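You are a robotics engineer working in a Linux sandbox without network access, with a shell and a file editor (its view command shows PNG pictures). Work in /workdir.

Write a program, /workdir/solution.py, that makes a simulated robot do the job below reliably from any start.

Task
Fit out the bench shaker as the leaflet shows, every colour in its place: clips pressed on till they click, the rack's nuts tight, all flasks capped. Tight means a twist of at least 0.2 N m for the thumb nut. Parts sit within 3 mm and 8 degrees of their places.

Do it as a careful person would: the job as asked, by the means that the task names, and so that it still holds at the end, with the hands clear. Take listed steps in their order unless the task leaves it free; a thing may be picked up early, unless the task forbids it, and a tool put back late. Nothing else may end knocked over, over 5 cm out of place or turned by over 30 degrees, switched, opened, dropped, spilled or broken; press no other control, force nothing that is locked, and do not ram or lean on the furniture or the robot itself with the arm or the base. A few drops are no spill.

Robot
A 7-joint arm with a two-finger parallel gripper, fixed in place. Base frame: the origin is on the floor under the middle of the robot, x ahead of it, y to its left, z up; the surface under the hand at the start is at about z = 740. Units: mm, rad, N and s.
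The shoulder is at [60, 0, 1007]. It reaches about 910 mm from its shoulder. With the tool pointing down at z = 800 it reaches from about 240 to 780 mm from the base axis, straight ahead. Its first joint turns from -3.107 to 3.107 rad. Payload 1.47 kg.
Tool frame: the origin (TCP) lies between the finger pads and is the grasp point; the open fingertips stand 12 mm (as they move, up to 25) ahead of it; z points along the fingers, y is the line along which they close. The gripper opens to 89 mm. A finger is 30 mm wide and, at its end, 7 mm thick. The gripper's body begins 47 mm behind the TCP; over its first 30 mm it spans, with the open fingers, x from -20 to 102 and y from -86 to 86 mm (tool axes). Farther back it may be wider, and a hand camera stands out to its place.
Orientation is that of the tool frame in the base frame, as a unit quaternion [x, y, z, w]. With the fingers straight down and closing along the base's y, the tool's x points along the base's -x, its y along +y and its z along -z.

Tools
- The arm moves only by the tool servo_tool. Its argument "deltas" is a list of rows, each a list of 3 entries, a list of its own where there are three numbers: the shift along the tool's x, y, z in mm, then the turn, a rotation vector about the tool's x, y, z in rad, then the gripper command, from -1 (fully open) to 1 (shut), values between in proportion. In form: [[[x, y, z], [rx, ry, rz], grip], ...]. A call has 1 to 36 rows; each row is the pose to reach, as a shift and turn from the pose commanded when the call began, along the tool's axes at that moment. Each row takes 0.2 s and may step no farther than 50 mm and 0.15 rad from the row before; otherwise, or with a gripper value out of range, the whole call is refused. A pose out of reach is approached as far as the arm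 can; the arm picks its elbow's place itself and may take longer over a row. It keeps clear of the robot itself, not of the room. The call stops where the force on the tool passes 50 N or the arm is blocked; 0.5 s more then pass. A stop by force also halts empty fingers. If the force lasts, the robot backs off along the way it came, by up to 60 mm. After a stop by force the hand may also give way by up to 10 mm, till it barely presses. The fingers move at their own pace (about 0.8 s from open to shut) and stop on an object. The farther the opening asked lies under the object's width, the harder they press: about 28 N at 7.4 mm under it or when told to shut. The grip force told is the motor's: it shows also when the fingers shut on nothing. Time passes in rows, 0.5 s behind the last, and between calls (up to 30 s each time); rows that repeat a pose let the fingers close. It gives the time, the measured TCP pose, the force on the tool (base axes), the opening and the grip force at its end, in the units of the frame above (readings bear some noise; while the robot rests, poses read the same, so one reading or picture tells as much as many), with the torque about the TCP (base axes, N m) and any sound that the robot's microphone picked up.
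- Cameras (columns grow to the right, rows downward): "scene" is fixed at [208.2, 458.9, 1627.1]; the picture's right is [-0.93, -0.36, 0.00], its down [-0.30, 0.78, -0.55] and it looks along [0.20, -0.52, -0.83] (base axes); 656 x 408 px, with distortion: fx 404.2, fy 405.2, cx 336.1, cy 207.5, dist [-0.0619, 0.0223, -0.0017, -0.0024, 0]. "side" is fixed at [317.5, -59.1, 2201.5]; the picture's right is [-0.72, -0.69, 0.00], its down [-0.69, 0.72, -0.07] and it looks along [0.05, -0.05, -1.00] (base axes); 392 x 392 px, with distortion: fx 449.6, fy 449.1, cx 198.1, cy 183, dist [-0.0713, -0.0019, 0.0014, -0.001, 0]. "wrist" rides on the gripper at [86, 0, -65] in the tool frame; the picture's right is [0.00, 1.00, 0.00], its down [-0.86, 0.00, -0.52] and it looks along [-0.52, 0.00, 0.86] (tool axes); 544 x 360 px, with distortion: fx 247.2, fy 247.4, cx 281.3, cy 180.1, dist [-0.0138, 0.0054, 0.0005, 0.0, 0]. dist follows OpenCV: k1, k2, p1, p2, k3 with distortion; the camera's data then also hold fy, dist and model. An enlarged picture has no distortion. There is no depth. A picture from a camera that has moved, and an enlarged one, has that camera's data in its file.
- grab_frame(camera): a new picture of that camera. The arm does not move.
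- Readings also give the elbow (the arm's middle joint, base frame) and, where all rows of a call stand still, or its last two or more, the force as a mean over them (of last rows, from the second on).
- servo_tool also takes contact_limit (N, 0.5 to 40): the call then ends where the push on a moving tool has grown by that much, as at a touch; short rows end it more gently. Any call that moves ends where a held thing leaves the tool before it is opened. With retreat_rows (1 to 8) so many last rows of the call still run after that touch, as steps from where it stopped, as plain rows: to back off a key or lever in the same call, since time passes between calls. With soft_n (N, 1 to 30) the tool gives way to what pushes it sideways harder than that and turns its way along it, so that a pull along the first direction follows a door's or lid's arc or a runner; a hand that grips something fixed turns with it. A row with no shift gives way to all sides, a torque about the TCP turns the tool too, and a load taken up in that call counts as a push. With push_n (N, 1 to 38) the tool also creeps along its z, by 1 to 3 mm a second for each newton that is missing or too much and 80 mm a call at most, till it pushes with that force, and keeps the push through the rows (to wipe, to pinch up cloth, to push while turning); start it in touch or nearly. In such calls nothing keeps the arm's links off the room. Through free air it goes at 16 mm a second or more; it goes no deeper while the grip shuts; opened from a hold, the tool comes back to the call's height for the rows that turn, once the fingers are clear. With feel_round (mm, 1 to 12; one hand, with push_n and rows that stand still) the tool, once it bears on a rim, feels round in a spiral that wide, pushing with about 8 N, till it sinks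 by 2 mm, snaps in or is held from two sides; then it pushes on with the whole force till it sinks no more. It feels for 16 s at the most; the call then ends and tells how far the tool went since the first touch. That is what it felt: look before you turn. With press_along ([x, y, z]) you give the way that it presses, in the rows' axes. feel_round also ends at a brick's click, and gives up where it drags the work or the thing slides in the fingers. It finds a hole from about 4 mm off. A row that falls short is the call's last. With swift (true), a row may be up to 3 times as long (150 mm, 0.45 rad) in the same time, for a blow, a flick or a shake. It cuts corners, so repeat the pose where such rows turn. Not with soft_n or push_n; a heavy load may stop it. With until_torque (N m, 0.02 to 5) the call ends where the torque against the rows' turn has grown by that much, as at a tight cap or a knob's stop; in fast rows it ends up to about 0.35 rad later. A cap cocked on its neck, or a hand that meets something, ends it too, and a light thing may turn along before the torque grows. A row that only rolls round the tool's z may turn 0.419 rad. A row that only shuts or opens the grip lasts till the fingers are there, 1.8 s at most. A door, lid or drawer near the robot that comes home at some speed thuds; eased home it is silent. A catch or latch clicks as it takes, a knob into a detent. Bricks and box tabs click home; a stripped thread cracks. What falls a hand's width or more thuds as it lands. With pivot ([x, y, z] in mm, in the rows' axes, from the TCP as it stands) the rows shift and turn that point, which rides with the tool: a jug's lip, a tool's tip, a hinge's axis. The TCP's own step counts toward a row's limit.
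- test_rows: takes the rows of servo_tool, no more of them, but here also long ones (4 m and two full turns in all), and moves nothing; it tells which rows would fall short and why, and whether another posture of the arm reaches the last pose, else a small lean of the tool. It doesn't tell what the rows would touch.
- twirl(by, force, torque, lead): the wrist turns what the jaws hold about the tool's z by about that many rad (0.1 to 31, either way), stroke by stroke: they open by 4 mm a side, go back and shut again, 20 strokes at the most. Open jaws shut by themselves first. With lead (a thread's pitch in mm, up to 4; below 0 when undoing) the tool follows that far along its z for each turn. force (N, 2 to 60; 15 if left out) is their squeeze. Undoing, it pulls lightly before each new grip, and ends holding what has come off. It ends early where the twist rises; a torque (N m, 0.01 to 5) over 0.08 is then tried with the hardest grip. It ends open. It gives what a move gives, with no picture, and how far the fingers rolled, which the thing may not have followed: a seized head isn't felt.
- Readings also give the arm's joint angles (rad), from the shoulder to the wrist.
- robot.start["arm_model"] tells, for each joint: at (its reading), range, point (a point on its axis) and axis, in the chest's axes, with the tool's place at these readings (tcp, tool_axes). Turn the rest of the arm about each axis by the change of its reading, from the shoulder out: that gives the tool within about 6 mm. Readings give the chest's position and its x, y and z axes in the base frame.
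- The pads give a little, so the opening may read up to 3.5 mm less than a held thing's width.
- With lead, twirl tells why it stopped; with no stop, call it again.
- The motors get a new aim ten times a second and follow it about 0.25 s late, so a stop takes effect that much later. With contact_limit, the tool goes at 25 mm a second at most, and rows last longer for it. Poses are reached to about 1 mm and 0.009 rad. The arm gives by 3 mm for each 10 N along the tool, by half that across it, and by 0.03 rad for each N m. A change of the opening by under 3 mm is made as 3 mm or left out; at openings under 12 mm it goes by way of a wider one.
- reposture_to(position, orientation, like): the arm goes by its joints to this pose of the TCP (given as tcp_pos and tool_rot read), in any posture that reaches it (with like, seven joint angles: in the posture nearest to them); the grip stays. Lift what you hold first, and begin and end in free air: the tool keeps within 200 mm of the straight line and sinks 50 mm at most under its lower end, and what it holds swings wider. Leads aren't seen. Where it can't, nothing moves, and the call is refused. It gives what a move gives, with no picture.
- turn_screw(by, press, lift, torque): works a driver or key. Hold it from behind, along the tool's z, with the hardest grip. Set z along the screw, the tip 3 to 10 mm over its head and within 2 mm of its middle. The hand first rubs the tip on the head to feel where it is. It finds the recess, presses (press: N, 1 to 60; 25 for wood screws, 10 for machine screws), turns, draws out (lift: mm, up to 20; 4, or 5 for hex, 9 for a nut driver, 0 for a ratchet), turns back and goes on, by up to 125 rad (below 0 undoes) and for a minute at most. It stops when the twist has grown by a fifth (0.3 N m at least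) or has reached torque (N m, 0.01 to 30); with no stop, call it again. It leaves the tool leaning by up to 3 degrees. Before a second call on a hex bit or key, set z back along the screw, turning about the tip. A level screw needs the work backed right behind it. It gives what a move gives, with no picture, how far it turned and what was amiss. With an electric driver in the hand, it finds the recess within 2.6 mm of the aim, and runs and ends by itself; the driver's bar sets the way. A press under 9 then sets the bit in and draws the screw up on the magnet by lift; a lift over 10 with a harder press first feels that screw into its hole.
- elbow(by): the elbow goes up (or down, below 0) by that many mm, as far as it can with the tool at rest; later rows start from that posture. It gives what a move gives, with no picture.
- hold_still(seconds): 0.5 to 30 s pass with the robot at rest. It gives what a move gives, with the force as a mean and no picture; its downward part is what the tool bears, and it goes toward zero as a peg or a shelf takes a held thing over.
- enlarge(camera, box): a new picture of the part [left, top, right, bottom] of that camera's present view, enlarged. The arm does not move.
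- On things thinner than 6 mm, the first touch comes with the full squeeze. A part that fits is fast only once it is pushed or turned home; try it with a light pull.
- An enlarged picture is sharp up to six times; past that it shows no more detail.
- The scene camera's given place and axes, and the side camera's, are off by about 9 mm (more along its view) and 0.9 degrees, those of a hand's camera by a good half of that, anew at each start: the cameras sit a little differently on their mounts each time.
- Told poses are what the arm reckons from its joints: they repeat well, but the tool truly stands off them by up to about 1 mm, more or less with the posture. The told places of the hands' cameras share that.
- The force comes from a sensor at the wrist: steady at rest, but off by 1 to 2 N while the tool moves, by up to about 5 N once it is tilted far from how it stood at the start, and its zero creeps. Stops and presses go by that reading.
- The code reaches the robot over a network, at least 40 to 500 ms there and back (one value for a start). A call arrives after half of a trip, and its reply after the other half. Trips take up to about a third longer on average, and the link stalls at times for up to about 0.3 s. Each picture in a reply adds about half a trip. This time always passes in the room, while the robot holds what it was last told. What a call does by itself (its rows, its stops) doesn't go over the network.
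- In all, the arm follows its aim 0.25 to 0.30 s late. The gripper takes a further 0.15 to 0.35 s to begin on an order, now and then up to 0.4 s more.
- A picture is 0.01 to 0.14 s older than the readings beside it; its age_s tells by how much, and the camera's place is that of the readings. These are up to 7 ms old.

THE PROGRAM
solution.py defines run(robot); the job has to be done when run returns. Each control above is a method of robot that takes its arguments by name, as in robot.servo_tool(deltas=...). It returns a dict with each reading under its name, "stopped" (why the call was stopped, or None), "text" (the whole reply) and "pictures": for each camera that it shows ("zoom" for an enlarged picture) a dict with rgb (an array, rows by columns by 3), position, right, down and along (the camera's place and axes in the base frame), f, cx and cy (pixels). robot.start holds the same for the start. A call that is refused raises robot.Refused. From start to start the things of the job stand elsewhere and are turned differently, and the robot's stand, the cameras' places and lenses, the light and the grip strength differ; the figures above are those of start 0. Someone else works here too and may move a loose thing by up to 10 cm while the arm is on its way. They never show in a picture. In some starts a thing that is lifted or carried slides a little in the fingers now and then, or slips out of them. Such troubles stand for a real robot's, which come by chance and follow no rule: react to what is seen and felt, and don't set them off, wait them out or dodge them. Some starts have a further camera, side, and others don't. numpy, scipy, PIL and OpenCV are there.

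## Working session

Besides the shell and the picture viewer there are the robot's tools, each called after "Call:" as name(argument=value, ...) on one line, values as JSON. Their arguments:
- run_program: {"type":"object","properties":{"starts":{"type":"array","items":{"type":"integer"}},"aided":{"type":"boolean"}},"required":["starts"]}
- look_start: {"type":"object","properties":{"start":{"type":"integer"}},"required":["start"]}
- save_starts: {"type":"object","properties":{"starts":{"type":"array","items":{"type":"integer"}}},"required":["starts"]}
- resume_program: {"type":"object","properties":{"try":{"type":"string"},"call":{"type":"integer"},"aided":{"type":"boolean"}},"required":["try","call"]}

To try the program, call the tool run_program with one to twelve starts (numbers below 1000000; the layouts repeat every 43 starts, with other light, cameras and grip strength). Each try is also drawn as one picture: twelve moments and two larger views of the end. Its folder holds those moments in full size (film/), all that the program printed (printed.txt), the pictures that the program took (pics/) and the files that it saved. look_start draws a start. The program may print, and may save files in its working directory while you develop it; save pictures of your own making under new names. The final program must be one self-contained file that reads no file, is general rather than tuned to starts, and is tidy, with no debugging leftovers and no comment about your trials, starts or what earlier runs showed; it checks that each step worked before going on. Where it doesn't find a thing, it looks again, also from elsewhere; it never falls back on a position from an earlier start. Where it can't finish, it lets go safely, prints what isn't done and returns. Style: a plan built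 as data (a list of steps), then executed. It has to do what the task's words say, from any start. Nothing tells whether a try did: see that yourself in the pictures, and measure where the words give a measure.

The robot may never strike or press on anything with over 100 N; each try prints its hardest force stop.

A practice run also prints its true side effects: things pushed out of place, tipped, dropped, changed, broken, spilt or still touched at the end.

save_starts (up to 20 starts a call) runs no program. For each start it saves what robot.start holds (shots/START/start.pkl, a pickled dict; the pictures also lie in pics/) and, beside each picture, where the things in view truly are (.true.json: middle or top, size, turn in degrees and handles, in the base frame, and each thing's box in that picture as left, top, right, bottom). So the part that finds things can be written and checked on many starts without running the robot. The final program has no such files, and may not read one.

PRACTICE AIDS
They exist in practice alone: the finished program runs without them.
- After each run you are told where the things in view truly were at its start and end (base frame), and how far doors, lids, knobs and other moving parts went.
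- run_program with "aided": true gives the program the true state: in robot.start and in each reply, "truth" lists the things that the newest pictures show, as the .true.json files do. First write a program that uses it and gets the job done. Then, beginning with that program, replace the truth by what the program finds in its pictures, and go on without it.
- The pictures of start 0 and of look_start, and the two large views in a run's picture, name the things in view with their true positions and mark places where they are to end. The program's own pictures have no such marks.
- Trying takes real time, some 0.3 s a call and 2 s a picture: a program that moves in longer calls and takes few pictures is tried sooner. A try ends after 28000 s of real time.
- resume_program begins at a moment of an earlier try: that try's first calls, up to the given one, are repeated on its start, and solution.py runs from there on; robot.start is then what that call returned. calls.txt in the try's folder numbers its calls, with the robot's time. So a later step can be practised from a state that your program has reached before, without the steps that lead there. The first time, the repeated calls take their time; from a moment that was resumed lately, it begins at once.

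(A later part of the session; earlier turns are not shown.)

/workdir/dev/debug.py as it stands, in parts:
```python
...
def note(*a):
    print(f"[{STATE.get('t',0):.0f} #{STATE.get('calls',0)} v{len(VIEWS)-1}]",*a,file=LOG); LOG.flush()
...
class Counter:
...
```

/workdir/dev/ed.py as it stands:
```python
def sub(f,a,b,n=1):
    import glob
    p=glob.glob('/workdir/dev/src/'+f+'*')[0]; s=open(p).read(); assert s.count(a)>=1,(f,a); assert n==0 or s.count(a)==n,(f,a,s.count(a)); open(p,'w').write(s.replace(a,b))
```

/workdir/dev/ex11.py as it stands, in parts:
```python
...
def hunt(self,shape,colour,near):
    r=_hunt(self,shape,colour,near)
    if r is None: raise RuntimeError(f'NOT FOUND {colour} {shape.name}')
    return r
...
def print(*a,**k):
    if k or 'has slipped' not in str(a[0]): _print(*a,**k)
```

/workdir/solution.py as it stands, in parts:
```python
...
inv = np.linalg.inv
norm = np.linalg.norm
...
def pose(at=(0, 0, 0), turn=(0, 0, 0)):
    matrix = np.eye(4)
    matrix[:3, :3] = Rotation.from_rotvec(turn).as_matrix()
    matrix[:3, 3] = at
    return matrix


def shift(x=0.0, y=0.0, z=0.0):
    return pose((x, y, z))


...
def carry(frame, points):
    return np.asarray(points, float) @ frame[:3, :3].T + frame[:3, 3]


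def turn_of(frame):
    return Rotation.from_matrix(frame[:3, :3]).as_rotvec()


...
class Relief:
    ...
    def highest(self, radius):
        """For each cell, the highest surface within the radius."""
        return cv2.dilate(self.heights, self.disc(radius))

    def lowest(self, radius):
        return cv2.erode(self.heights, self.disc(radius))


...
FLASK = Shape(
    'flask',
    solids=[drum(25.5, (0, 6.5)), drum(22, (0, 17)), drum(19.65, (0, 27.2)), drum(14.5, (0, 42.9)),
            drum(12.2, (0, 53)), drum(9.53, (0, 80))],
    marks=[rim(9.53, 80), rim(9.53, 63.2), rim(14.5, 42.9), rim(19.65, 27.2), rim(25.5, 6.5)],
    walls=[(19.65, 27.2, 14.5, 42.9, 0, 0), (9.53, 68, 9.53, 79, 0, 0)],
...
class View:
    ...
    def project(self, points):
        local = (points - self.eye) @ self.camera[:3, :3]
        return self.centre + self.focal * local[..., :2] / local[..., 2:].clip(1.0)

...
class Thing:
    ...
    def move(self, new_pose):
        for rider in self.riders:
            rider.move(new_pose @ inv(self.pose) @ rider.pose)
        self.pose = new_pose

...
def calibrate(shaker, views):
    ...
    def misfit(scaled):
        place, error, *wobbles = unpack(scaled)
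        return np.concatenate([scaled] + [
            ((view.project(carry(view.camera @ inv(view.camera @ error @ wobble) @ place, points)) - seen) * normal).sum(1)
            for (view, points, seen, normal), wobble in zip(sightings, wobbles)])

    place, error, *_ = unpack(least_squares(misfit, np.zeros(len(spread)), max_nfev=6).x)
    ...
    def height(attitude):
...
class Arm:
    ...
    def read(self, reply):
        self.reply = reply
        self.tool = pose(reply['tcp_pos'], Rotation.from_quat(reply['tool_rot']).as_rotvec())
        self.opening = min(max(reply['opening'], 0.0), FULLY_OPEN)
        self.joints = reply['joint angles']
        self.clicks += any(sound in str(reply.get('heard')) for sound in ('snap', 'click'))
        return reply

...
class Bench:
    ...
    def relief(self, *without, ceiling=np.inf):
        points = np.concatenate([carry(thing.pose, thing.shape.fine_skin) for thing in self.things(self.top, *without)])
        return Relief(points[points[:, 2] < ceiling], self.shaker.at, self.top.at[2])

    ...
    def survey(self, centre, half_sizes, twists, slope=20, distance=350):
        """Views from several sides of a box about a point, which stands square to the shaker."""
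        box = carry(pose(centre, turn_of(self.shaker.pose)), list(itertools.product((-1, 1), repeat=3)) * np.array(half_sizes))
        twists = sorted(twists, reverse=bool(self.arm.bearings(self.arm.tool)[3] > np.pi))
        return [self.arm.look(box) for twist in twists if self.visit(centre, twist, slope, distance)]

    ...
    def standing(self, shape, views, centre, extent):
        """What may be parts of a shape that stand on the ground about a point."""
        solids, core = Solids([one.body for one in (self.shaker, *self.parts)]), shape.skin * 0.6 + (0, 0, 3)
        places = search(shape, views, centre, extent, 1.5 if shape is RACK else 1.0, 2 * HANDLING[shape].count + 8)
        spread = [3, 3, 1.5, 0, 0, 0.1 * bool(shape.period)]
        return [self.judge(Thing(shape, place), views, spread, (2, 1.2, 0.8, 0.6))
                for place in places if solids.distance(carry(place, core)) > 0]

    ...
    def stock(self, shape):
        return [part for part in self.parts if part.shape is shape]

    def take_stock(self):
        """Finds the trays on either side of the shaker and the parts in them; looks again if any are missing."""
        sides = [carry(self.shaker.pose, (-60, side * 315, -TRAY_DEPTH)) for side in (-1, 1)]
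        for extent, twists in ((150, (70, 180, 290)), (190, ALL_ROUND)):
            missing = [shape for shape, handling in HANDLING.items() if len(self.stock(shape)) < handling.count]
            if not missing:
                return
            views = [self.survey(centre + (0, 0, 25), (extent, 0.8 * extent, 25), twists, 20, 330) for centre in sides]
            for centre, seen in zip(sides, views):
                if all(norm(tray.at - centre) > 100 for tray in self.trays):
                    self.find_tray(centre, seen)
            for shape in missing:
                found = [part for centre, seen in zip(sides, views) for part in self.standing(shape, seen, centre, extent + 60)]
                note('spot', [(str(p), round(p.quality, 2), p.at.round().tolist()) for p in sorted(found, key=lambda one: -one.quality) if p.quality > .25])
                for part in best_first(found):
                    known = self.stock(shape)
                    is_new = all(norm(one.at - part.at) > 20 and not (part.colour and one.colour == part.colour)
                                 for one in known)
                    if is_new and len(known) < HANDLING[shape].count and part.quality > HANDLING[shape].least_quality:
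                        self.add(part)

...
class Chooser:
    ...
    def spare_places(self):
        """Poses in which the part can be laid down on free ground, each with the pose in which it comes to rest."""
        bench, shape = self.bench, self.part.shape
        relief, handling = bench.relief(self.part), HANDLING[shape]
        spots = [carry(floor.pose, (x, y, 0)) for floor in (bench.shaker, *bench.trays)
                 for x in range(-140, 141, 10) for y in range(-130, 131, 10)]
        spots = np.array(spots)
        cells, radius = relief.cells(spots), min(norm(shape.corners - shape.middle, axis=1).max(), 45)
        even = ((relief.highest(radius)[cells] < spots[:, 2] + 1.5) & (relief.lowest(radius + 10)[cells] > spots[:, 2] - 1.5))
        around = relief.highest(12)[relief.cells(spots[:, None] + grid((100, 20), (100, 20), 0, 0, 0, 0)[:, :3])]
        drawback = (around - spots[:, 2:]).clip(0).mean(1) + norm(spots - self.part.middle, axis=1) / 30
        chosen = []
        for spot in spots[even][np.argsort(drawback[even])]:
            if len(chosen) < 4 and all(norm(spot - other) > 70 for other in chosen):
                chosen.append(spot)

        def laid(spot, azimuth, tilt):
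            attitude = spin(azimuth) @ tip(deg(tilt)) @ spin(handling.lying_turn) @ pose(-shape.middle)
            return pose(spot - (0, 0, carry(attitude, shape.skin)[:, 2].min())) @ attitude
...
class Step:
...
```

```bash
cd /workdir && cat dev/src/60_job*
```

```text
# ------------------------------------------------------------------ the job

SET_DOWN = 8.0                      # the push with which a part is set down
PRESSES = (24, 32, 38)              # the pushes that are tried on a clip, one after the other
NUT_TORQUE = 0.32
NUT_PITCH = 1.25
ATTEMPTS = 8                        # at a step before the next one is taken
REPEATS = 4                         # of one and the same trouble among them


@dataclass(eq=False)
class Step:
    action: str                     # a method of Fitter
    shape: Shape
    seat: np.ndarray                # the part's place, in the shaker's frame
    colour: str = ''
    after: 'Step' = None            # the step that it builds on
    part: Thing = None
    clicked: bool = False
    done: bool = False

    def __str__(self):
        return ' '.join(filter(None, (self.action, 'the', self.colour, self.shape.name)))


def make_plan(tube_colours, flask_colours):
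    """The leaflet's steps in their order; each row is filled from the end that is farther from its tray."""
    rack_line = THREADED_STUDS[0][0]
    rack = Step('mount', RACK, shift(rack_line) @ spin(np.pi / 2), 'teal')
    plan, clips = [rack], []
    for stud in THREADED_STUDS[::-1]:
        nut = Step('mount', NUT, shift(*stud, 13.0), after=rack)
        plan += [nut, Step('tighten', NUT, shift(*stud, 6.2), after=nut)]
    for stud in SNAP_STUDS:
        clips.append(Step('mount', CLIP, shift(*stud, 2.0)))
        plan += [clips[-1], Step('press', CLIP, shift(*stud), after=clips[-1])]
    tubes = [Step('mount', TUBE, shift(rack_line, y, 5.5), colour, rack) for y, colour in zip(SOCKETS, tube_colours)]
    flasks = [Step('mount', FLASK, clip.seat @ shift(z=6.0), colour, clip) for clip, colour in zip(clips, flask_colours)]
    caps = [Step('mount', CAP, flask.seat @ shift(z=58.5), flask.colour, flask) for flask in flasks]
    return plan + tubes[::-1] + flasks + caps[::-1]


class Fitter:
    """Carries out the steps."""

    def __init__(self, robot):
        self.bench = Bench(robot)
        self.arm = self.bench.arm

    def prepare(self):
        """Finds the shaker, reads the leaflet and finds the parts; returns the plan."""
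        bench = self.bench
        bench.shaker = bench.find_shaker()
        bench.calibrate_camera()
        plan = make_plan(*bench.read_leaflet())
        bench.seats = [(step.shape, step.seat) for step in plan if step.action == 'mount']
        bench.take_stock()
        note('cal', bench.shaker.at, np.degrees(yaw_of(bench.shaker.pose)).round(2), self.arm.mount_error[:3, 3], turn_of(self.arm.mount_error) * 1000)
        note([(str(p), round(p.quality, 2)) for p in bench.parts], len(bench.parts))
        return plan

    def seat_of(self, step):
        return self.bench.shaker.pose @ step.seat

    # -- picking and placing

    def loose_part(self, step):
        """The part for a step: of the right kind and colour, not mounted yet, and the nearest to its seat."""
        bench, seat = self.bench, self.seat_of(step)[:3, 3]
        loose = [part for part in bench.stock(step.shape) if part.colour == step.colour and part not in bench.shaker.riders]
        part = min(loose, key=lambda one: norm(one.at - seat), default=None) or bench.hunt(step.shape, step.colour, seat)
        if part is None:
            raise Trouble('it is not to be found')
        return part

    def approach(self, part, move):
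        """Sets the open fingers round the part, looking on the way whether it is still there."""
        bench, arm, expected = self.bench, self.arm, part.pose
        tool, hover = inv(expected) @ move.start.tool, inv(expected) @ move.start.hover
        arm.grip(move.start.opening)
        bench.travel(move.start.hover)
        seen = bench.sight(part, 8.0, if_hidden=True)
        note('hover', part, 'q', round(part.quality, 2), 'off', (inv(expected) @ part.pose)[:3, 3], truth_off(part))
        if not seen:
            bench.find_again(part)
        if not seen or norm(part.at - expected[:3, 3]) > 4:
            raise Trouble(f'the {part} is not where it was')
        expected = part.pose
        arm.go(expected @ hover)
        arm.feel_to(expected @ tool)
        seen = bench.sight(part, 4.0, if_hidden=True)
        miss = norm((inv(part.pose @ tool) @ arm.tool)[:3, 3])
        note('low', part, 'q', round(part.quality, 2), 'off', (inv(expected) @ part.pose)[:3, 3], 'tool off', (inv(part.pose @ tool) @ arm.tool)[:3, 3])
        if not seen or miss > 3.5:
            self.give_up_grip(part, move, f'the fingers have not got round the {part}')

    def give_up_grip(self, part, move, why):
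        """Draws back and looks at the part afresh, so that another grip is tried next."""
        arm = self.arm
        arm.grip(move.start.opening)
        arm.go(pose(move.start.way_out) @ arm.tool, 10.0)
        arm.shunned.append(move.start.tool)
        self.bench.find_again(part, close_by=True)
        raise Trouble(why)

    def pick(self, part, move):
        bench, arm, grasp = self.bench, self.arm, move.grasp
        self.approach(part, move)
        arm.grip(0)
        note('grip', arm.opening, arm.reply['finger_force'], arm.reply['contact_force'])
        if not -3.5 < grasp.grip.width - arm.opening < (4.5 if grasp.grip.firm else 16):
            self.give_up_grip(part, move, f'the fingers have not closed on the {part} as they should')
        turn = min(turns_of(part.shape), key=lambda one: norm(turn_of(inv(part.pose @ one @ grasp.tool) @ arm.tool)))
        off = ((inv(arm.tool) @ part.pose @ turn - inv(grasp.tool)) @ grasp.grip.frame)[:3, 3]
        bench.load, bench.held_width = part, arm.opening
        bench.hold = bench.first_hold = pose(off * (1, 0, 1)) @ inv(grasp.tool)
        bench.clear_overhang()
        if move.start.way_out[2] < 0.99 * HOVER:
            arm.feel_to(pose(0.7 * move.start.way_out) @ arm.tool, 10)
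            bench.check_load()

    def let_go(self, opening):
        arm = self.arm
        arm.grip(opening)
        self.bench.load = None
        arm.go(backed_off(arm.tool, HOVER), 10.0)

    def put(self, move):
        """Brings the load to the end of a move, sets it down there and lets go."""
        bench, arm, part = self.bench, self.arm, self.bench.load
        place = inv(bench.shaker.pose) @ move.place
        fits = any(kind is part.shape and norm((bench.shaker.pose @ place - berth)[:3, 3]) < 5 for kind, berth in bench.berths)
        entry = HANDLING[part.shape].entry * fits

        def goal(height):
            return above(bench.shaker.pose @ place @ inv(bench.hold), height)

        bench.bring(goal(entry + 12))
        for _ in range(3):
            for _ in range(3):
                bench.sight_load()
                if fits and place[2, 3] > -1:
                    bench.sight_shaker(place)
                miss = inv(bench.shaker.pose @ place) @ arm.tool @ bench.hold
                note('off', miss[:3, 3])
                arm.go(goal(entry + 6), 4.5, contact_limit=4)
                bench.check_load()
                if norm(miss[:2, 3]) < 1 or not fits:
                    break
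            arm.lower(goal(0), SET_DOWN)
            bench.check_load()
            short = arm.tool[2, 3] - goal(0)[2, 3]
            note('down', (arm.tool - goal(0))[:3, 3], arm.reply['contact_force'], arm.reply['moment'])
            if short < 4 or not fits:
                part.move(bench.shaker.pose @ place)
                self.let_go(max(move.end.opening, arm.opening + 5))
                return
            arm.go(goal(entry + 12), 5.0)
            bench.check_load()
        raise Trouble(f'the {part} does not go down into its place')

    def confirm(self, part, step):
        """Looks whether a part under the hand sits at a step's seat; if so, it counts as mounted there."""
        bench, seat = self.bench, self.seat_of(step)
        seen = bench.sight(part, 4.0)
        note('placed', part, 'q', round(part.quality, 2), 'off', (inv(seat) @ part.pose)[:3, 3], truth_off(part))
        if not seen or norm(part.at - seat[:3, 3]) > 2.5:
            part = bench.find_again(part, close_by=True)
        if part is None or not sits_at(part, seat):
            raise Trouble('it does not sit in its place')
        self.attach(part, step)

    def attach(self, part, step):
        step.part = part
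        if part not in self.bench.shaker.riders:
            self.bench.shaker.riders.append(part)

    def reach_over(self, part, height, opening):
        """Brings the upright hand over a mounted part and looks; returns the tool's pose for the fingertips at that height."""
        bench, arm = self.bench, self.arm
        arm.grip(opening)
        at, chooser = part.at + (0, 0, height + tip_ahead(opening)), Chooser(bench, part, part.pose)
        for lean in range(0, 7):
            tools = np.array([tool_pose(at, yaw_of(part.pose @ turn), deg(lean)) for turn in turns_of(part.shape)])
            stand = chooser.stand(tools, opening)
            if stand.cost < np.inf:
                break
        else:
            raise Trouble(f'the hand cannot get at the {part}')
        expected = part.pose
        bench.travel(above(stand.tool, 35))
        seen = bench.sight(part, 3.0)
        note('over', part, 'lean', lean, 'q', round(part.quality, 2), 'off', (inv(expected) @ part.pose)[:3, 3])
        if not seen:
            raise Trouble(f'the {part} is not in its place')
        return part.pose @ inv(expected) @ stand.tool

    # -- the steps

    def mount(self, step):
        """Takes a part to its seat; one that lies badly is first laid down for a better grip."""
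        bench, arm = self.bench, self.arm
        for _ in range(4):
            part, seat = self.loose_part(step), self.seat_of(step)
            if sits_at(part, seat):
                return self.attach(part, step)
            bench.straighten()
            move = Chooser(bench, part, seat).choose()
            self.pick(part, move)
            clicks = arm.clicks
            self.put(move)
            if sits_at(part, seat):
                step.clicked = arm.clicks > clicks
                return self.confirm(part, step)
            bench.find_again(part, close_by=True)
        raise Trouble('it does not come to lie so that it can be gripped for its place')

    def tighten(self, step):
        arm, nut, opening = self.arm, step.after.part, HANDLING[NUT].grips[0].width + JAW_ROOM
        arm.feel_to(self.reach_over(nut, 30, opening))
        for _ in range(6):
            reply = arm.read(arm.robot.twirl(by=25, force=15, torque=NUT_TORQUE, lead=NUT_PITCH))
            if tight := 'torque asked for' in reply['text']:
                break
        arm.grip(opening)
        arm.go(above(arm.tool, HOVER), 10.0)
        if not tight:
            raise Trouble('the twist has not risen as far as it should')
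        nut.move(self.seat_of(step))
        self.confirm(nut, step)

    def press(self, step):
        arm, clip = self.arm, step.after.part
        if not step.after.clicked:
            tool = self.reach_over(clip, 7.5, 0)
            clicks = arm.clicks
            arm.feel_to(above(tool, 6))
            arm.lower(tool, 4)
            note('touch', arm.tool[:3, 3] - tool[:3, 3])
            for force in PRESSES:
                if arm.clicks == clicks:
                    arm.follow([arm.tool] * 10, push_n=force, soft_n=4)
                    note('pressed', arm.tool[:3, 3] - tool[:3, 3], arm.reply['contact_force'])
            arm.go(above(arm.tool, 20), 4.0)
            arm.go(above(tool, HOVER))
            note('risen', arm.tool[:3, 3] - tool[:3, 3], arm.reply['contact_force'])
            if arm.clicks == clicks:
                raise Trouble('it has not clicked')
        clip.move(clip.pose @ shift(z=self.seat_of(step)[2, 3] - clip.at[2]))

    # -- carrying on

    def recover(self):
        """After a trouble: gets the hand empty and clear, and finds what it has lost or laid aside."""
        bench, arm, part = self.bench, self.arm, self.bench.load
        if part is None:
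            return
        arm.follow([arm.tool] * 3)
        part.move(arm.tool @ bench.hold)
        note('LOST' if arm.opening < 5 else 'ASIDE', part, part.at)
        if arm.opening > 5:
            self.lay_aside()
        lost, bench.load = bench.load, None
        if lost:
            arm.go(above(arm.tool, HOVER), 10.0, contact_limit=10)
            arm.grip(FULLY_OPEN)
        bench.find_again(part, close_by=not lost)

    def lay_aside(self):
        """Sets the load down on free ground or, failing that, on what is under it."""
        bench, arm, part = self.bench, self.arm, self.bench.load
        bench.held_width = arm.opening
        held = Grasp(Grip(np.eye(4), arm.opening), inv(bench.hold))
        seat = next(place for kind, place in bench.berths if kind is part.shape)
        try:
            self.put(Chooser(bench, part, seat).choose(held))
        except Trouble:
            if arm.opening > 5:
                arm.go(above(arm.tool, -200), 3.0, contact_limit=4)
                part.move(arm.tool @ bench.hold)
                self.let_go(arm.opening + JAW_ROOM / 2)

    def carry_out(self, step):
        """Tries a step till it has worked, or the same trouble keeps coming back."""
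        troubles, failures = [], (Trouble, self.arm.robot.Refused)
        while not step.done and len(troubles) < ATTEMPTS and max(map(troubles.count, troubles), default=0) < REPEATS:
            note('=====', step)
            try:
                self.recover()
                getattr(self, step.action)(step)
                step.done = True
            except failures as trouble:
                note('TROUBLE', trouble)
                print(f'{step}: {trouble}')
                troubles.append(str(trouble))
                with suppress(*failures):
                    self.recover()
                    self.bench.survey_shaker()
        self.arm.shunned.clear()

    def review(self, plan):
        """Looks over the platform; a step whose part has left its place counts as not done."""
        bench = self.bench
        views = bench.survey_shaker()
        for step in reversed(plan):
            if step.done and step.shape in (TUBE, FLASK, CAP):
                part, seat = step.part, self.seat_of(step)
                refine(part, views, bench.obstacles(part), [1.5, 1.5, 1, 0, 0, 0])
                note('review', part, round(part.quality, 2), (inv(seat) @ part.pose)[:3, 3], truth_off(part))
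                if part.quality < HANDLING[part.shape].least_quality or not sits_at(part, seat):
                    part = bench.find_again(part, close_by=True)
                    step.done = part is not None and sits_at(part, seat)
                    if step.done:
                        self.attach(part, step)

    def execute(self, plan):
        """Takes the steps in their order, and goes over those again that do not hold at the end."""
        left = plan
        for _ in range(3):
            self.bench.vain_hunts.clear()
            for step in left:
                if step.after is None or step.after.done:
                    self.carry_out(step)
            self.review(plan)
            before, left = left, [step for step in plan if not step.done]
            if left in ([], before):
                break

    def withdraw(self):
        """Leaves the hand empty, open and well above the bench."""
        bench, arm = self.bench, self.arm
        self.recover()
        azimuth, _, _, twist = arm.bearings(arm.tool)[:4]
        bench.travel(arm.pose_at(np.array([azimuth, 400, bench.top.at[2] + CLEAR_HEIGHT, twist, 0, 0, 0])))
        arm.grip(FULLY_OPEN)
```

```bash
cd /workdir && cp -r dev/src dev/src_023 && cat > dev/build.sh <<'EOF'
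#!/bin/bash
cd /workdir
if [ "$1" = final ]; then cat dev/src/*.py | grep -v '^\s*note(' > solution.py
else cat dev/src/*.py dev/debug.py $1 > solution.py; fi
python3 -m py_compile solution.py && wc -l solution.py
EOF
dev/build.sh final; grep -n "note\|truth" solution.py; awk 'length>120{print FILENAME": "FNR": "length}' solution.py; python3 -m pyflakes solution.py 2>&1 | head; python3 - <<'EOF'
import ast,re,collections
src=open('/workdir/solution.py').read(); t=ast.parse(src)
names=collections.Counter(re.findall(r'[A-Za-z_][A-Za-z_0-9]*',src))
for n in ast.walk(t):
    if isinstance(n,(ast.FunctionDef,ast.ClassDef)) and names[n.name]<2: print('unused def',n.name)
    if isinstance(n,ast.FunctionDef):
        st={x.id for x in ast.walk(n) if isinstance(x,ast.Name) and isinstance(x.ctx,ast.Store)}|{a.arg for a in n.args.args}
        ld={x.id for x in ast.walk(n) if isinstance(x,ast.Name) and isinstance(x.ctx,ast.Load)}
        if st-ld-{'_','self'}: print(n.name,st-ld-{'_','self'})
for n in t.body:
    if isinstance(n,ast.Assign):
        for x in n.targets:
            if isinstance(x,ast.Name) and names[x.id]<2: print('unused const',x.id)
EOF
dev/build.sh dev/ex11.py
```

```text
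1993 solution.py
solution.py: 592: 123
solution.py: 1227: 127
solution.py: 1315: 128
solution.py: 1592: 126
solution.py: 1699: 121
solution.py: 1729: 124
solution.py: 1730: 121
solution.py: 1788: 127
solution.py: 1832: 127
python3.13: No module named pyflakes
search {'score'}
least_costs {'cost'}
2095 solution.py
```

```bash
cd /workdir && python3 - <<'EOF'
exec(open('dev/ed.py').read())
sub('30','''        return np.concatenate([scaled] + [
            ((view.project(carry(view.camera @ inv(view.camera @ error @ wobble) @ place, points)) - seen) * normal).sum(1)
            for (view, points, seen, normal), wobble in zip(sightings, wobbles)])
''','''        misses = [scaled]
        for (view, points, seen, normal), wobble in zip(sightings, wobbles):
            apparent = view.camera @ inv(view.camera @ error @ wobble) @ place
            misses.append(((view.project(carry(apparent, points)) - seen) * normal).sum(1))
        return np.concatenate(misses)
''')
sub('50','''        box = carry(pose(centre, turn_of(self.shaker.pose)), list(itertools.product((-1, 1), repeat=3)) * np.array(half_sizes))
''','''        corners = np.multiply(list(itertools.product((-1, 1), repeat=3)), half_sizes)
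        box = carry(pose(centre, turn_of(self.shaker.pose)), corners)
''')
sub('50','''                found = [part for centre, seen in zip(sides, views) for part in self.standing(shape, seen, centre, extent + 60)]
''','''                found = [part for centre, seen in zip(sides, views)
                         for part in self.standing(shape, seen, centre, extent + 60)]
''')
sub('55','''        spots = [carry(floor.pose, (x, y, 0)) for floor in (bench.shaker, *bench.trays)
                 for x in range(-140, 141, 10) for y in range(-130, 131, 10)]
        spots = np.array(spots)
''','''        spots = np.array([carry(floor.pose, (x, y, 0)) for floor in (bench.shaker, *bench.trays)
                          for x in range(-140, 141, 10) for y in range(-130, 131, 10)])
''')
sub('55','''        even = ((relief.highest(radius)[cells] < spots[:, 2] + 1.5) & (relief.lowest(radius + 10)[cells] > spots[:, 2] - 1.5))
''','''        even = ((relief.highest(radius)[cells] < spots[:, 2] + 1.5)
                & (relief.lowest(radius + 10)[cells] > spots[:, 2] - 1.5))
''')
sub('60','''    flasks = [Step('mount', FLASK, clip.seat @ shift(z=6.0), colour, clip) for clip, colour in zip(clips, flask_colours)]
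''','''    flasks = [Step('mount', FLASK, clip.seat @ shift(z=6), colour, clip) for clip, colour in zip(clips, flask_colours)]
''')
sub('60','''        loose = [part for part in bench.stock(step.shape) if part.colour == step.colour and part not in bench.shaker.riders]
        part = min(loose, key=lambda one: norm(one.at - seat), default=None) or bench.hunt(step.shape, step.colour, seat)
''','''        loose = [one for one in bench.stock(step.shape) if one.colour == step.colour and one not in bench.shaker.riders]
        part = min(loose, key=lambda one: norm(one.at - seat)) if loose else bench.hunt(step.shape, step.colour, seat)
''')
sub('60','''        fits = any(kind is part.shape and norm((bench.shaker.pose @ place - berth)[:3, 3]) < 5 for kind, berth in bench.berths)
''','''        fits = any(kind is part.shape and norm((move.place - berth)[:3, 3]) < 5 for kind, berth in bench.berths)
''')
sub('60','''"""Brings the upright hand over a mounted part and looks; returns the tool's pose for the fingertips at that height."""''',
'''"""Brings the hand over a mounted part and looks; returns the pose that sets the fingertips at that height."""''')
EOF
dev/build.sh final; awk 'length>120{print FILENAME": "FNR": "length}' solution.py; dev/build.sh dev/ex11.py
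```

```text
1997 solution.py
2099 solution.py
```

Call:
run_program(starts=[122,123,124,125])

```text
start 122: the program ran to its end; ended at 3350 s after 1198 calls; force stops 0; side effects: none; picture: runs/023_start122/film.png
truly, at the start (base frame, mm): shaker tube rack middle [220.0, 616.0, 760.0], turned 48.0 degrees; white culture tube middle [311.0, 609.0, 794.0], turned -42.0 degrees; orange culture tube middle [198.0, 485.0, 794.0], turned -42.0 degrees; purple culture tube middle [349.0, 650.0, 794.0], turned -42.0 degrees; pink culture tube middle [273.0, 567.0, 794.0], turned -42.0 degrees; black culture tube middle [236.0, 526.0, 794.0], turned -42.0 degrees; red taped flask middle [820.0, 135.0, 784.0], turned -43.0 degrees; red slip cap middle [248.0, 433.0, 756.0], turned -42.0 degrees; yellow taped flask middle [563.0, 88.0, 784.0], turned -43.0 degrees; yellow slip cap middle [325.0, 517.0, 756.0], turned -42.0 degrees; green taped flask middle [706.0, 241.0, 784.0], turned -43.0 degrees; green slip cap middle [692.0, 111.0, 756.0], turned -43.0 degrees; blue taped flask middle [677.0, -19.0, 784.0], turned -43.0 degrees; blue slip cap middle [287.0, 475.0, 756.0], turned -42.0 degrees; thumb nut middle [368.0, 564.0, 765.0], turned -42.0 degrees; thumb nut middle [406.0, 606.0, 765.0], turned -42.0 degrees
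truly, at the end (base frame, mm): shaker tube rack middle [575.0, 433.0, 830.0], turned 135.0 degrees; white culture tube middle [535.0, 472.0, 869.0], turned -103.0 degrees; orange culture tube middle [556.0, 453.0, 869.0], turned -120.0 degrees; purple culture tube middle [576.0, 433.0, 869.0], turned -150.0 degrees; pink culture tube middle [595.0, 412.0, 869.0], turned 100.0 degrees; black culture tube middle [616.0, 390.0, 869.0], turned -78.0 degrees; red taped flask middle [425.0, 449.0, 862.0], turned 2.0 degrees; red slip cap middle [425.0, 449.0, 893.0], turned -13.0 degrees; yellow taped flask middle [480.0, 393.0, 862.0], turned -7.0 degrees; yellow slip cap middle [481.0, 394.0, 893.0], turned -58.0 degrees; green taped flask middle [535.0, 339.0, 862.0], turned -28.0 degrees; green slip cap middle [535.0, 339.0, 893.0], turned -19.0 degrees; blue taped flask middle [591.0, 285.0, 862.0], turned -14.0 degrees; blue slip cap middle [591.0, 285.0, 893.0], turned 24.0 degrees; thumb nut middle [509.0, 498.0, 840.0], turned -72.0 degrees; thumb nut middle [640.0, 367.0, 840.0], turned -99.0 degrees
mount the teal rack: the teal rack is not where it was
mount the green cap: the fingers have not got round the green cap
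the shaker is fitted out

start 123: the program ran to its end; ended at 4028 s after 1440 calls; force stops 0; side effects: none; picture: runs/023_start123/film.png
truly, at the start (base frame, mm): shaker tube rack middle [500.0, 287.0, 760.0], turned 0.0 degrees; white culture tube middle [556.0, 215.0, 794.0], turned -90.0 degrees; orange culture tube middle [388.0, 215.0, 794.0], turned -90.0 degrees; purple culture tube middle [612.0, 215.0, 794.0], turned -90.0 degrees; pink culture tube middle [500.0, 215.0, 794.0], turned -90.0 degrees; black culture tube middle [444.0, 215.0, 794.0], turned -90.0 degrees; red taped flask middle [607.0, -485.0, 784.0], turned -87.0 degrees; red slip cap middle [384.0, 143.0, 756.0], turned -90.0 degrees; yellow taped flask middle [389.0, -342.0, 784.0], turned -87.0 degrees; yellow slip cap middle [498.0, 143.0, 756.0], turned -90.0 degrees; green taped flask middle [598.0, -330.0, 784.0], turned -87.0 degrees; green slip cap middle [498.0, -414.0, 756.0], turned -87.0 degrees; blue taped flask middle [397.0, -497.0, 784.0], turned -87.0 degrees; blue slip cap middle [441.0, 143.0, 756.0], turned -90.0 degrees; thumb nut middle [562.0, 143.0, 765.0], turned -90.0 degrees; thumb nut middle [618.0, 143.0, 765.0], turned -90.0 degrees
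truly, at the end (base frame, mm): shaker tube rack middle [612.0, -101.0, 830.0], turned -90.0 degrees; white culture tube middle [612.0, -45.0, 869.0], turned -16.0 degrees; orange culture tube middle [612.0, -73.0, 869.0], turned -165.0 degrees; purple culture tube middle [613.0, -101.0, 869.0], turned 77.0 degrees; pink culture tube middle [612.0, -128.0, 869.0], turned 44.0 degrees; black culture tube middle [612.0, -156.0, 869.0], turned -135.0 degrees; red taped flask middle [517.0, 17.0, 862.0], turned -41.0 degrees; red slip cap middle [517.0, 17.0, 893.0], turned -99.0 degrees; yellow taped flask middle [517.0, -61.0, 862.0], turned -42.0 degrees; yellow slip cap middle [518.0, -62.0, 893.0], turned -105.0 degrees; green taped flask middle [517.0, -139.0, 862.0], turned -72.0 degrees; green slip cap middle [548.0, -269.0, 752.0], turned 141.0 degrees; blue taped flask middle [498.0, -197.0, 846.0], turned 170.0 degrees; blue slip cap middle [477.0, -176.0, 837.0], turned -169.0 degrees; thumb nut middle [612.0, -7.0, 840.0], turned -117.0 degrees; thumb nut middle [612.0, -193.0, 840.0], turned -131.0 degrees
mount the purple tube: the fingers have not got round the purple tube
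mount the purple tube: the fingers have not got round the purple tube
mount the green cap: the fingers have not got round the green cap
mount the green cap: the fingers have not got round the green cap
mount the green cap: the fingers have not got round the green cap
mount the green cap: the fingers have not got round the green cap
CRASH rt.colour, part.middle))
       ~~~~~~~~~^^^^^^^^^^^^^^^^^^^^^^^^^^^^^^^^^^^^^^
  File "solution.py", line 2094, in hunt
    if r is None: raise RuntimeError(f'NOT FOUND {colour} {shape.name}')
                  ^^^^^^^^^^^^^^^^^^^^^^^^^^^^^^^^^^^^^^^^^^^^^^^^^^^^^^
RuntimeError: NOT FOUND blue cap

start 124: the program ran to its end; ended at 3723 s after 1385 calls; force stops 0; side effects: none; picture: runs/023_start124/film.png
truly, at the start (base frame, mm): shaker tube rack middle [185.0, 659.0, 760.0], turned 47.0 degrees; white culture tube middle [276.0, 651.0, 794.0], turned -43.0 degrees; orange culture tube middle [162.0, 528.0, 794.0], turned -43.0 degrees; purple culture tube middle [314.0, 692.0, 794.0], turned -43.0 degrees; pink culture tube middle [238.0, 610.0, 794.0], turned -43.0 degrees; black culture tube middle [200.0, 569.0, 794.0], turned -43.0 degrees; red taped flask middle [812.0, 185.0, 784.0], turned -45.0 degrees; red slip cap middle [212.0, 476.0, 756.0], turned -43.0 degrees; yellow taped flask middle [553.0, 147.0, 784.0], turned -45.0 degrees; yellow slip cap middle [289.0, 560.0, 756.0], turned -43.0 degrees; green taped flask middle [702.0, 295.0, 784.0], turned -45.0 degrees; green slip cap middle [682.0, 166.0, 756.0], turned -45.0 degrees; blue taped flask middle [663.0, 37.0, 784.0], turned -45.0 degrees; blue slip cap middle [251.0, 518.0, 756.0], turned -43.0 degrees; thumb nut middle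 [333.0, 607.0, 765.0], turned -43.0 degrees; thumb nut middle [371.0, 648.0, 765.0], turned -43.0 degrees
truly, at the end (base frame, mm): shaker tube rack middle [540.0, 467.0, 830.0], turned -45.0 degrees; white culture tube middle [500.0, 507.0, 869.0], turned 123.0 degrees; orange culture tube middle [520.0, 487.0, 869.0], turned -91.0 degrees; purple culture tube middle [539.0, 467.0, 869.0], turned 60.0 degrees; pink culture tube middle [559.0, 448.0, 869.0], turned -92.0 degrees; black culture tube middle [579.0, 427.0, 869.0], turned -73.0 degrees; red taped flask middle [390.0, 485.0, 862.0], turned 0.0 degrees; red slip cap middle [390.0, 484.0, 893.0], turned 9.0 degrees; yellow taped flask middle [444.0, 429.0, 862.0], turned 146.0 degrees; yellow slip cap middle [445.0, 429.0, 893.0], turned -122.0 degrees; green taped flask middle [624.0, 306.0, 763.0], turned 52.0 degrees; green slip cap middle [682.0, 166.0, 756.0], turned -45.0 degrees; blue taped flask middle [554.0, 319.0, 862.0], turned -21.0 degrees; blue slip cap middle [555.0, 319.0, 893.0], turned -133.0 degrees; thumb nut middle [473.0, 534.0, 840.0], turned -65.0 degrees; thumb nut middle [605.0, 402.0, 840.0], turned -39.0 degrees
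mount the yellow flask: the fingers have not got round the yellow flask
mount the green flask: the fingers have not got round the green flask
mount the green flask: the hand finds no way to move the green flask
mount the green flask: the hand finds no way to move the green flask
mount the green flask: the hand finds no way to move the green flask
mount the green flask: the hand finds no way to move the green flask
mount the green flask: the hand finds no way to move the green flask
mount the green flask: the hand finds no way to move the green flask
mount the green flask: the hand finds no way to move the green flask
mount the green flask: the hand finds no way to move the green flask
not done: mount the green flask, mount the green cap

start 125: the program ran to its end; ended at 3211 s after 1128 calls; force stops 0; side effects: none; picture: runs/023_start125/film.png
truly, at the start (base frame, mm): shaker tube rack middle [214.0, 631.0, 760.0], turned 44.0 degrees; white culture tube middle [304.0, 618.0, 794.0], turned -46.0 degrees; orange culture tube middle [184.0, 501.0, 794.0], turned -46.0 degrees; purple culture tube middle [345.0, 657.0, 794.0], turned -46.0 degrees; pink culture tube middle [264.0, 579.0, 794.0], turned -46.0 degrees; black culture tube middle [224.0, 540.0, 794.0], turned -46.0 degrees; red taped flask middle [847.0, 150.0, 784.0], turned -45.0 degrees; red slip cap middle [231.0, 447.0, 756.0], turned -46.0 degrees; yellow taped flask middle [588.0, 112.0, 784.0], turned -45.0 degrees; yellow slip cap middle [313.0, 526.0, 756.0], turned -46.0 degrees; green taped flask middle [737.0, 260.0, 784.0], turned -45.0 degrees; green slip cap middle [718.0, 131.0, 756.0], turned -45.0 degrees; blue taped flask middle [699.0, 1.0, 784.0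], turned -45.0 degrees; blue slip cap middle [272.0, 487.0, 756.0], turned -46.0 degrees; thumb nut middle [359.0, 571.0, 765.0], turned -46.0 degrees; thumb nut middle [399.0, 610.0, 765.0], turned -46.0 degrees
truly, at the end (base frame, mm): shaker tube rack middle [574.0, 432.0, 830.0], turned -45.0 degrees; white culture tube middle [534.0, 472.0, 869.0], turned 93.0 degrees; orange culture tube middle [554.0, 451.0, 869.0], turned -106.0 degrees; purple culture tube middle [574.0, 432.0, 869.0], turned -91.0 degrees; pink culture tube middle [595.0, 413.0, 869.0], turned -166.0 degrees; black culture tube middle [614.0, 393.0, 869.0], turned 180.0 degrees; red taped flask middle [424.0, 449.0, 862.0], turned 0.0 degrees; red slip cap middle [425.0, 449.0, 893.0], turned 150.0 degrees; yellow taped flask middle [481.0, 394.0, 862.0], turned -16.0 degrees; yellow slip cap middle [481.0, 394.0, 893.0], turned -150.0 degrees; green taped flask middle [536.0, 338.0, 862.0], turned -30.0 degrees; green slip cap middle [536.0, 339.0, 893.0], turned -29.0 degrees; blue taped flask middle [590.0, 283.0, 862.0], turned 65.0 degrees; blue slip cap middle [591.0, 283.0, 893.0], turned -165.0 degrees; thumb nut middle [509.0, 498.0, 840.0], turned 171.0 degrees; thumb nut middle [640.0, 367.0, 840.0], turned -84.0 degrees
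the shaker is fitted out
```

```bash
cd /workdir && cat dev/drops.py && for s in 122 123 124 125; do echo == $s; grep -c DROP runs/023_start$s/log.txt; done; awk '/===== mount the blue cap/{f=1} f' runs/023_start123/log.txt | cut -c1-260 | head -120
```

```text
import sys,re,glob
for f in sorted(glob.glob(f'/workdir/runs/{sys.argv[1]}*/log.txt')):
    print('==',f.split('/')[-2]); cur=None; out=[]; last=''
    for l in open(f):
        m=re.match(r'\[(\d+) #(\d+) v(-?\d+)\] +(.*)',l)
        if not m: continue
        t=re.sub(r' +',' ',re.sub(r'(\d)\.\d*',r'\1',m[4]) if not m[4].startswith('found') else m[4])
        if t.startswith('====='):
            if t!=last and cur: print(cur[:int(sys.argv[2]) if len(sys.argv)>2 else 260]); cur=None
            last=t
        elif t.startswith('DROP'): cur=(cur or '')+f'v{m[3]} '+re.sub(r' \d+ \d+ \[ ?',' [',t[5:])
        elif cur and t.startswith('found'): q=re.search(r' (0\.\d+) .*?tilt (\d+)(.*tilt (\d+))?',t); cur+=f' >q{q[1]} t{q[2]}'+(f'/{q[4]}' if q[4] and abs(int(q[4])-int(q[2]))>3 else '')
        elif cur and t.startswith('move'): q=re.search(r'cost (\d+) lean (-?\d+).*tilt (\d+)',t); cur+=f' m{q[1]},{q[2]}'+(f'>{q[3]}' if q[3]!='0' else '')
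        elif cur and t.startswith('TROUBLE') and 'slipped' not in t:
            x=' !'+t[8:].replace('the ','')[:24]
            if not cur.endswith(x): cur+=f' #{m[2]}'+x
        elif cur and t.startswith('touched'): cur+=' T'
    if cur: print(cur[:260])
== 122
9
== 123
7
== 124
9
== 125
8
[2389 #830 v212] ===== mount the blue cap
[2389 #830 v212] move blue cap cost 1.2 lean -0.0 gcost 0.0 firm jaw 13 from [174.  -0.   0.   0.] to [160.  -0.   0.  -0.] place [ -42.  -117.    66.5] tilt 0.0
[2398 #835 v213] sight 0.72 0.72 [0. 0. 0.]
[2398 #835 v213] hover blue cap q 0.72 off [-0.2  -0.41 -0.36] 
[2403 #838 v214] sight 0.7 0.7 [0. 0. 0.]
[2403 #838 v214] low blue cap q 0.7 off [-0.1   0.32 -0.01] tool off [-0.64  0.65  0.13]
[2405 #839 v214] grip 27.6 28.4 [-0.7, -0.5, -0.2]
[2430 #843 v214] DROP blue cap 90 107 [  1.46 -46.83  68.44]
[2438 #848 v214] TROUBLE the blue cap has slipped
[2440 #849 v214] LOST blue cap [ 573.07 -156.34  903.39]
[2473 #864 v218] fallen [('blue cap', 0.77, [565.0, -156.0, 827.0], 0), ('blue cap', 0.77, [565.0, -156.0, 827.0], 0), ('blue cap', 0.67, [565.0, -156.0, 825.0], 180), ('blue cap', 0.66, [565.0, -156.0, 825.0], 180)]
[2510 #876 v222] fallen [('blue cap', 0.75, [565.0, -156.0, 827.0], 1), ('blue cap', 0.74, [565.0, -156.0, 827.0], 1), ('blue cap', 0.73, [565.0, -156.0, 827.0], 0), ('blue cap', 0.61, [565.0, -156.0, 825.0], 179)]
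[2510 #876 v222] hollow -1 0.8 -0.22
[2510 #876 v222] hollow -1 0.81 -0.25
[2510 #876 v222] hollow -1 0.8 -0.04
[2510 #876 v222] found blue cap 0.75 [ 564.74 -155.79  827.26] tilt 1 
[2538 #885 v225] survey q 0.7
[2538 #885 v225] ===== mount the blue cap
[2538 #885 v225] move blue cap cost 11.7 lean 5.0 gcost 0.0 firm jaw 13 from [192.  -0.   4.  -0.] to [160.  -0.   5.  -0.] place [ -42.  -117.    66.5] tilt 0.0
[2550 #890 v226] hidden
[2550 #890 v226] hover blue cap q 0.75 off [-0.  0.  0.] 
[2556 #893 v227] hidden
[2556 #893 v227] low blue cap q 0.75 off [-0.  0.  0.] tool off [ 0.31 -0.14 -0.49]
[2558 #894 v227] grip 28.8 28.0 [-0.1, -0.7, 0.2]
[2567 #897 v228] load blue cap q [0.73, 0.74, 0.73, 0.73, 0.73, 0.74, 0.73, 0.21, 0.27] 0 [0.4 0.1 0.2] [0.1 0.6 0. ]
[2567 #898 v229] shaker q 0.74 moved [-0.3  -0.43  0.16] 0.06
[2567 #898 v229] off [ 0.11  0.33 33.26]
[2574 #900 v229]     servo_tool {'contact_limit': 8.0} stopped in row 22: the force on the tool changed by as much   [518.0, -216.8, 912.2] F [-0.3, -0.4, 1.0] op 28.8 []
[2576 #901 v229] down [0.49 0.02 0.21] [-0.1, -0.6, 0.5] [0.07, -0.01, 0.0]
[2579 #904 v230] sight 0.7 0.7 [-0. -0.  0.]
[2579 #904 v230] placed blue cap q 0.7 off [ 0.12 -0.25 -0.06] 
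[2579 #904 v230] ===== mount the green cap
[2579 #904 v230] move green cap cost 1.2 lean -0.0 gcost 0.0 firm jaw 13 from [163.  -0.   0.   0.] to [167.  -0.   0.  -0.] place [-42.  -39.   66.5] tilt 0.0
[2586 #909 v231] sight 0.71 0.71 [-0.    0.   -0.01]
[2586 #909 v231] hover green cap q 0.71 off [0.3  0.59 0.06] 
[2591 #912 v232] sight 0.75 0.75 [ 0.   -0.01  0.  ]
[2591 #912 v232] low green cap q 0.75 off [-0.44 -0.36  0.05] tool off [-0.6   0.28 -0.21]
[2593 #913 v232] grip 28.8 27.9 [-0.2, -0.3, 0.1]
[2602 #915 v232] DROP green cap 31 71 [  16.21 -204.52   -7.42]
[2606 #917 v232]     servo_tool {'contact_limit': 5} stopped in row 9: the force on the tool changed by as much a  [569.5, -295.3, 847.7] F [0.4, -2.4, 1.1] op 28.8 []
[2611 #920 v232] TROUBLE the green cap has slipped
[2612 #921 v232] LOST green cap [ 583.73 -312.11  825.68]
[2645 #936 v236] fallen [('green cap', 0.73, [549.0, -270.0, 753.0], 178), ('green cap', 0.71, [549.0, -270.0, 753.0], 1), ('green cap', 0.66, [550.0, -273.0, 753.0], 14), ('green cap', 0.66, [548.0, -273.0, 754.0], 168)]
[2684 #948 v240] fallen [('green cap', 0.73, [548.0, -270.0, 753.0], 179), ('green cap', 0.72, [548.0, -270.0, 755.0], 1), ('green cap', 0.5, [548.0, -271.0, 755.0], 87), ('green cap', 0.46, [546.0, -270.0, 752.0], 89)]
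[2684 #948 v240] hollow 1 0.81 0.91
[2684 #948 v240] hollow 1 0.61 1.16
[2684 #948 v240] found green cap 0.73 [ 548.06 -270.39  752.85] tilt 179 
[2712 #957 v243] survey q 0.63
[2712 #957 v243] ===== mount the green cap
[2712 #957 v243] move green cap cost 79.0 lean 135.0 gcost 6 firm jaw 13 from [120.  -1. -45.   0.] to [220.  -0.  30.   0.] place [ -46.66 -273.2   -50.22] tilt 105.0
[2731 #963 v244] sight 0.52 0.51 [-0.03 -0.12  0.26]
[2731 #963 v244] hover green cap q 0.51 off [ 0.42 -0.1   0.26] 
[2734 #965 v244]     servo_tool {'contact_limit': 5} stopped in row 4: the force on the tool changed by as much a  [549.4, -280.3, 824.9] F [-0.4, 1.0, 0.5] op 41.1 []
[2736 #966 v244]     servo_tool {'contact_limit': 5} stopped in row 3: the force on the tool changed by as much a  [549.1, -280.2, 824.9] F [-0.3, 0.0, 0.8] op 41.1 []
[2736 #967 v245] sight 0.46 0.46 [0. 0. 0.]
[2736 #967 v245] low green cap q 0.46 off [0.06 0.6  0.12] tool off [-33.72  -0.56 -35.48]
[2766 #981 v249] fallen [('green cap', 0.73, [548.0, -270.0, 753.0], 179), ('green cap', 0.71, [548.0, -270.0, 754.0], 2), ('green cap', 0.5, [548.0, -271.0, 755.0], 87), ('green cap', 0.48, [548.0, -270.0, 753.0], 91)]
[2766 #981 v249] hollow 1 0.61 1.22
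[2766 #981 v249] hollow 1 0.81 0.88
[2766 #981 v249] hollow 1 0.82 0.84
[2766 #981 v249] found green cap 0.73 [ 548.25 -270.34  752.54] tilt 179 
[2766 #981 v249] TROUBLE the fingers have not got round the green cap
[2792 #990 v252] survey q 0.64
[2792 #990 v252] ===== mount the green cap
[2792 #990 v252] move green cap cost 81.1 lean -130.0 gcost 6 firm jaw 13 from [300.   1.  50.   0.] to [ 40.   0. -25.   0.] place [ -46.54 -273.28  -49.92] tilt 105.0
[2813 #996 v253] sight 0.73 0.73 [-0.  0.  0.]
[2813 #996 v253] hover green cap q 0.73 off [0.33 0.25 0.03] 
[2816 #998 v253]     servo_tool {'contact_limit': 5} stopped in row 5: the force on the tool changed by as much a  [547.9, -282.9, 820.2] F [-1.2, -0.7, 1.0] op 41.1 []
[2817 #999 v253]     servo_tool {'contact_limit': 5} stopped in row 3: the force on the tool changed by as much a  [548.1, -282.6, 820.6] F [-1.0, -0.4, 0.9] op 41.1 []
[2817 #1000 v254] sight 0.69 0.69 [0. 0. 0.]
[2817 #1000 v254] low green cap q 0.69 off [ 0.14 -0.09  0.07] tool off [ 32.99  -0.63 -30.45]
[2847 #1014 v258] fallen [('green cap', 0.73, [548.0, -270.0, 753.0], 179), ('green cap', 0.72, [548.0, -270.0, 755.0], 1), ('green cap', 0.49, [548.0, -270.0, 755.0], 87), ('green cap', 0.47, [548.0, -270.0, 753.0], 94)]
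[2847 #1014 v258] hollow 1 0.82 0.87
[2847 #1014 v258] hollow 1 0.81 0.82
[2847 #1014 v258] hollow 1 0.61 1.25
[2847 #1014 v258] found green cap 0.73 [ 547.96 -270.31  752.57] tilt 179 
[2847 #1014 v258] TROUBLE the fingers have not got round the green cap
[2876 #1023 v261] survey q 0.64
[2876 #1023 v261] ===== mount the green cap
[2876 #1023 v261] move green cap cost 97.2 lean 160.0 gcost 4 firm jaw 13 from [121.  -1. -20.   0.] to [220.  -0.  55.   0.] place [ -46.62 -273.11  -50.06] tilt 105.0
[2893 #1029 v262] sight 0.56 0.56 [0. 0. 0.]
[2893 #1029 v262] hover green cap q 0.56 off [-0.21 -0.04  0.25] 
[2898 #1031 v262]     servo_tool {'contact_limit': 5} stopped in row 14: the force on the tool changed by as much   [550.4, -279.2, 782.8] F [-0.2, 0.1, 0.8] op 41.1 []
[2899 #1032 v262]     servo_tool {'contact_limit': 5} stopped in row 3: the force on the tool changed by as much a  [550.2, -278.6, 782.5] F [-0.7, 0.4, 0.5] op 41.1 []
[2899 #1033 v263] sight 0.47 0.47 [0.   0.05 0.02]
[2899 #1033 v263] low green cap q 0.47 off [-0.02  0.95 -0.01] tool off [ 0.34 -1.29 -7.88]
[2929 #1047 v267] fallen [('green cap', 0.74, [548.0, -269.0, 754.0], 1), ('green cap', 0.74, [548.0, -270.0, 752.0], 179), ('green cap', 0.72, [548.0, -269.0, 754.0], 1), ('green cap', 0.51, [548.0, -271.0, 755.0], 87)]
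[2929 #1047 v267] hollow -1 0.63 0.95
[2929 #1047 v267] hollow -1 0.81 0.44
[2929 #1047 v267] found green cap 0.74 [ 548.1  -269.4   753.95] tilt 179 
[2929 #1047 v267] TROUBLE the fingers have not got round the green cap
[2956 #1056 v270] survey q 0.64
[2956 #1056 v270] ===== mount the green cap
[2956 #1056 v270] move green cap cost 100.2 lean -120.0 gcost 9 firm jaw 13 from [275.   0.  61.   0.] to [ 40.   0. -15.   0.] place [ -46.76 -273.12  -50.33] tilt 105.0
[2976 #1062 v271] sight 0.6 0.6 [-0.04  0.05 -0.01]
[2976 #1062 v271] hover green cap q 0.6 off [-0.54  0.4   0.43] 
[2981 #1064 v271]     servo_tool {'contact_limit': 5} stopped in row 14: the force on the tool changed by as much   [538.2, -287.9, 780.7] F [0.2, 0.0, 0.0] op 40.8 []
[2983 #1065 v271]     servo_tool {'contact_limit': 5} stopped in row 3: the force on the tool changed by as much a  [538.7, -287.9, 780.5] F [0.1, -0.1, 0.0] op 40.8 []
[2983 #1066 v272] sight 0.65 0.65 [ 0. -0.  0.]
[2983 #1066 v272] low green cap q 0.65 off [ 0.6  -0.13  0.34] tool off [-1.13  0.93 -8.16]
[3014 #1080 v276] fallen [('green cap', 0.74, [548.0, -269.0, 754.0], 1), ('green cap', 0.72, [548.0, -269.0, 752.0], 179), ('green cap', 0.5, [547.0, -270.0, 755.0], 87), ('green cap', 0.49, [547.0, -270.0, 755.0], 89)]
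[3014 #1080 v276] hollow -1 0.82 0.35
[3014 #1080 v276] hollow -1 0.63 0.9
[3014 #1080 v276] found green cap 0.74 [ 547.68 -268.87  753.71] tilt 179 
[3014 #1080 v276] TROUBLE the fingers have not got round the green cap
[3042 #1089 v279] survey q 0.64
[3042 #1089 v279] ===== mount the yellow cap
[3042 #1089 v279] move yellow cap cost 1.4 lean -0.0 gcost 0.0 firm jaw 13 from [252.   0.   0.   0.] to [262.  -0.  -0.   0.] place [-42.   39.   66.5] tilt 0.0
[3049 #1094 v280] sight 0.67 0.67 [-0.    0.    0.01]
[3049 #1094 v280] hover yellow cap q 0.67 off [ 0.15  0.57 -0.22] 
[3055 #1097 v281] sight 0.7 0.7 [0. 0. 0.]
[3055 #1097 v281] low yellow cap q 0.7 off [-0.12  0.31 -0.13] tool off [0.07 0.12 0.02]
[3056 #1098 v281] grip 28.8 28.1 [-0.4, 0.1, 0.0]
[3076 #1102 v282] load yellow cap q [0.68, 0.69, 0.69, 0.69, 0.69, 0.69, 0.69, 0.22, 0.16] 0 [-0.1  0.1 -0.1] [-0.1 -0.  -0. ]
[3076 #1103 v283] shaker q 0.71 moved [ 0.01  0.04 -0.04] 0.05
[3076 #1103 v283] off [ 0.15  0.11 34.8 ]
[3084 #1105 v283]     servo_tool {'contact_limit': 8.0} stopped in row 20: the force on the tool changed by as much   [518.1, -61.8, 911.6] F [-1.0, 0.0, 0.5] op 28.8 []
[3085 #1106 v283] down [-0.12 -0.42  0.75] [-0.8, 0.3, 0.2] [-0.04, -0.1, 0.01]
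[3088 #1109 v284] sight 0.72 0.72 [ 0.    0.   -0.01]
[3088 #1109 v284] placed yellow cap q 0.72 off [ 0.01 -1.09  0.36] 
```

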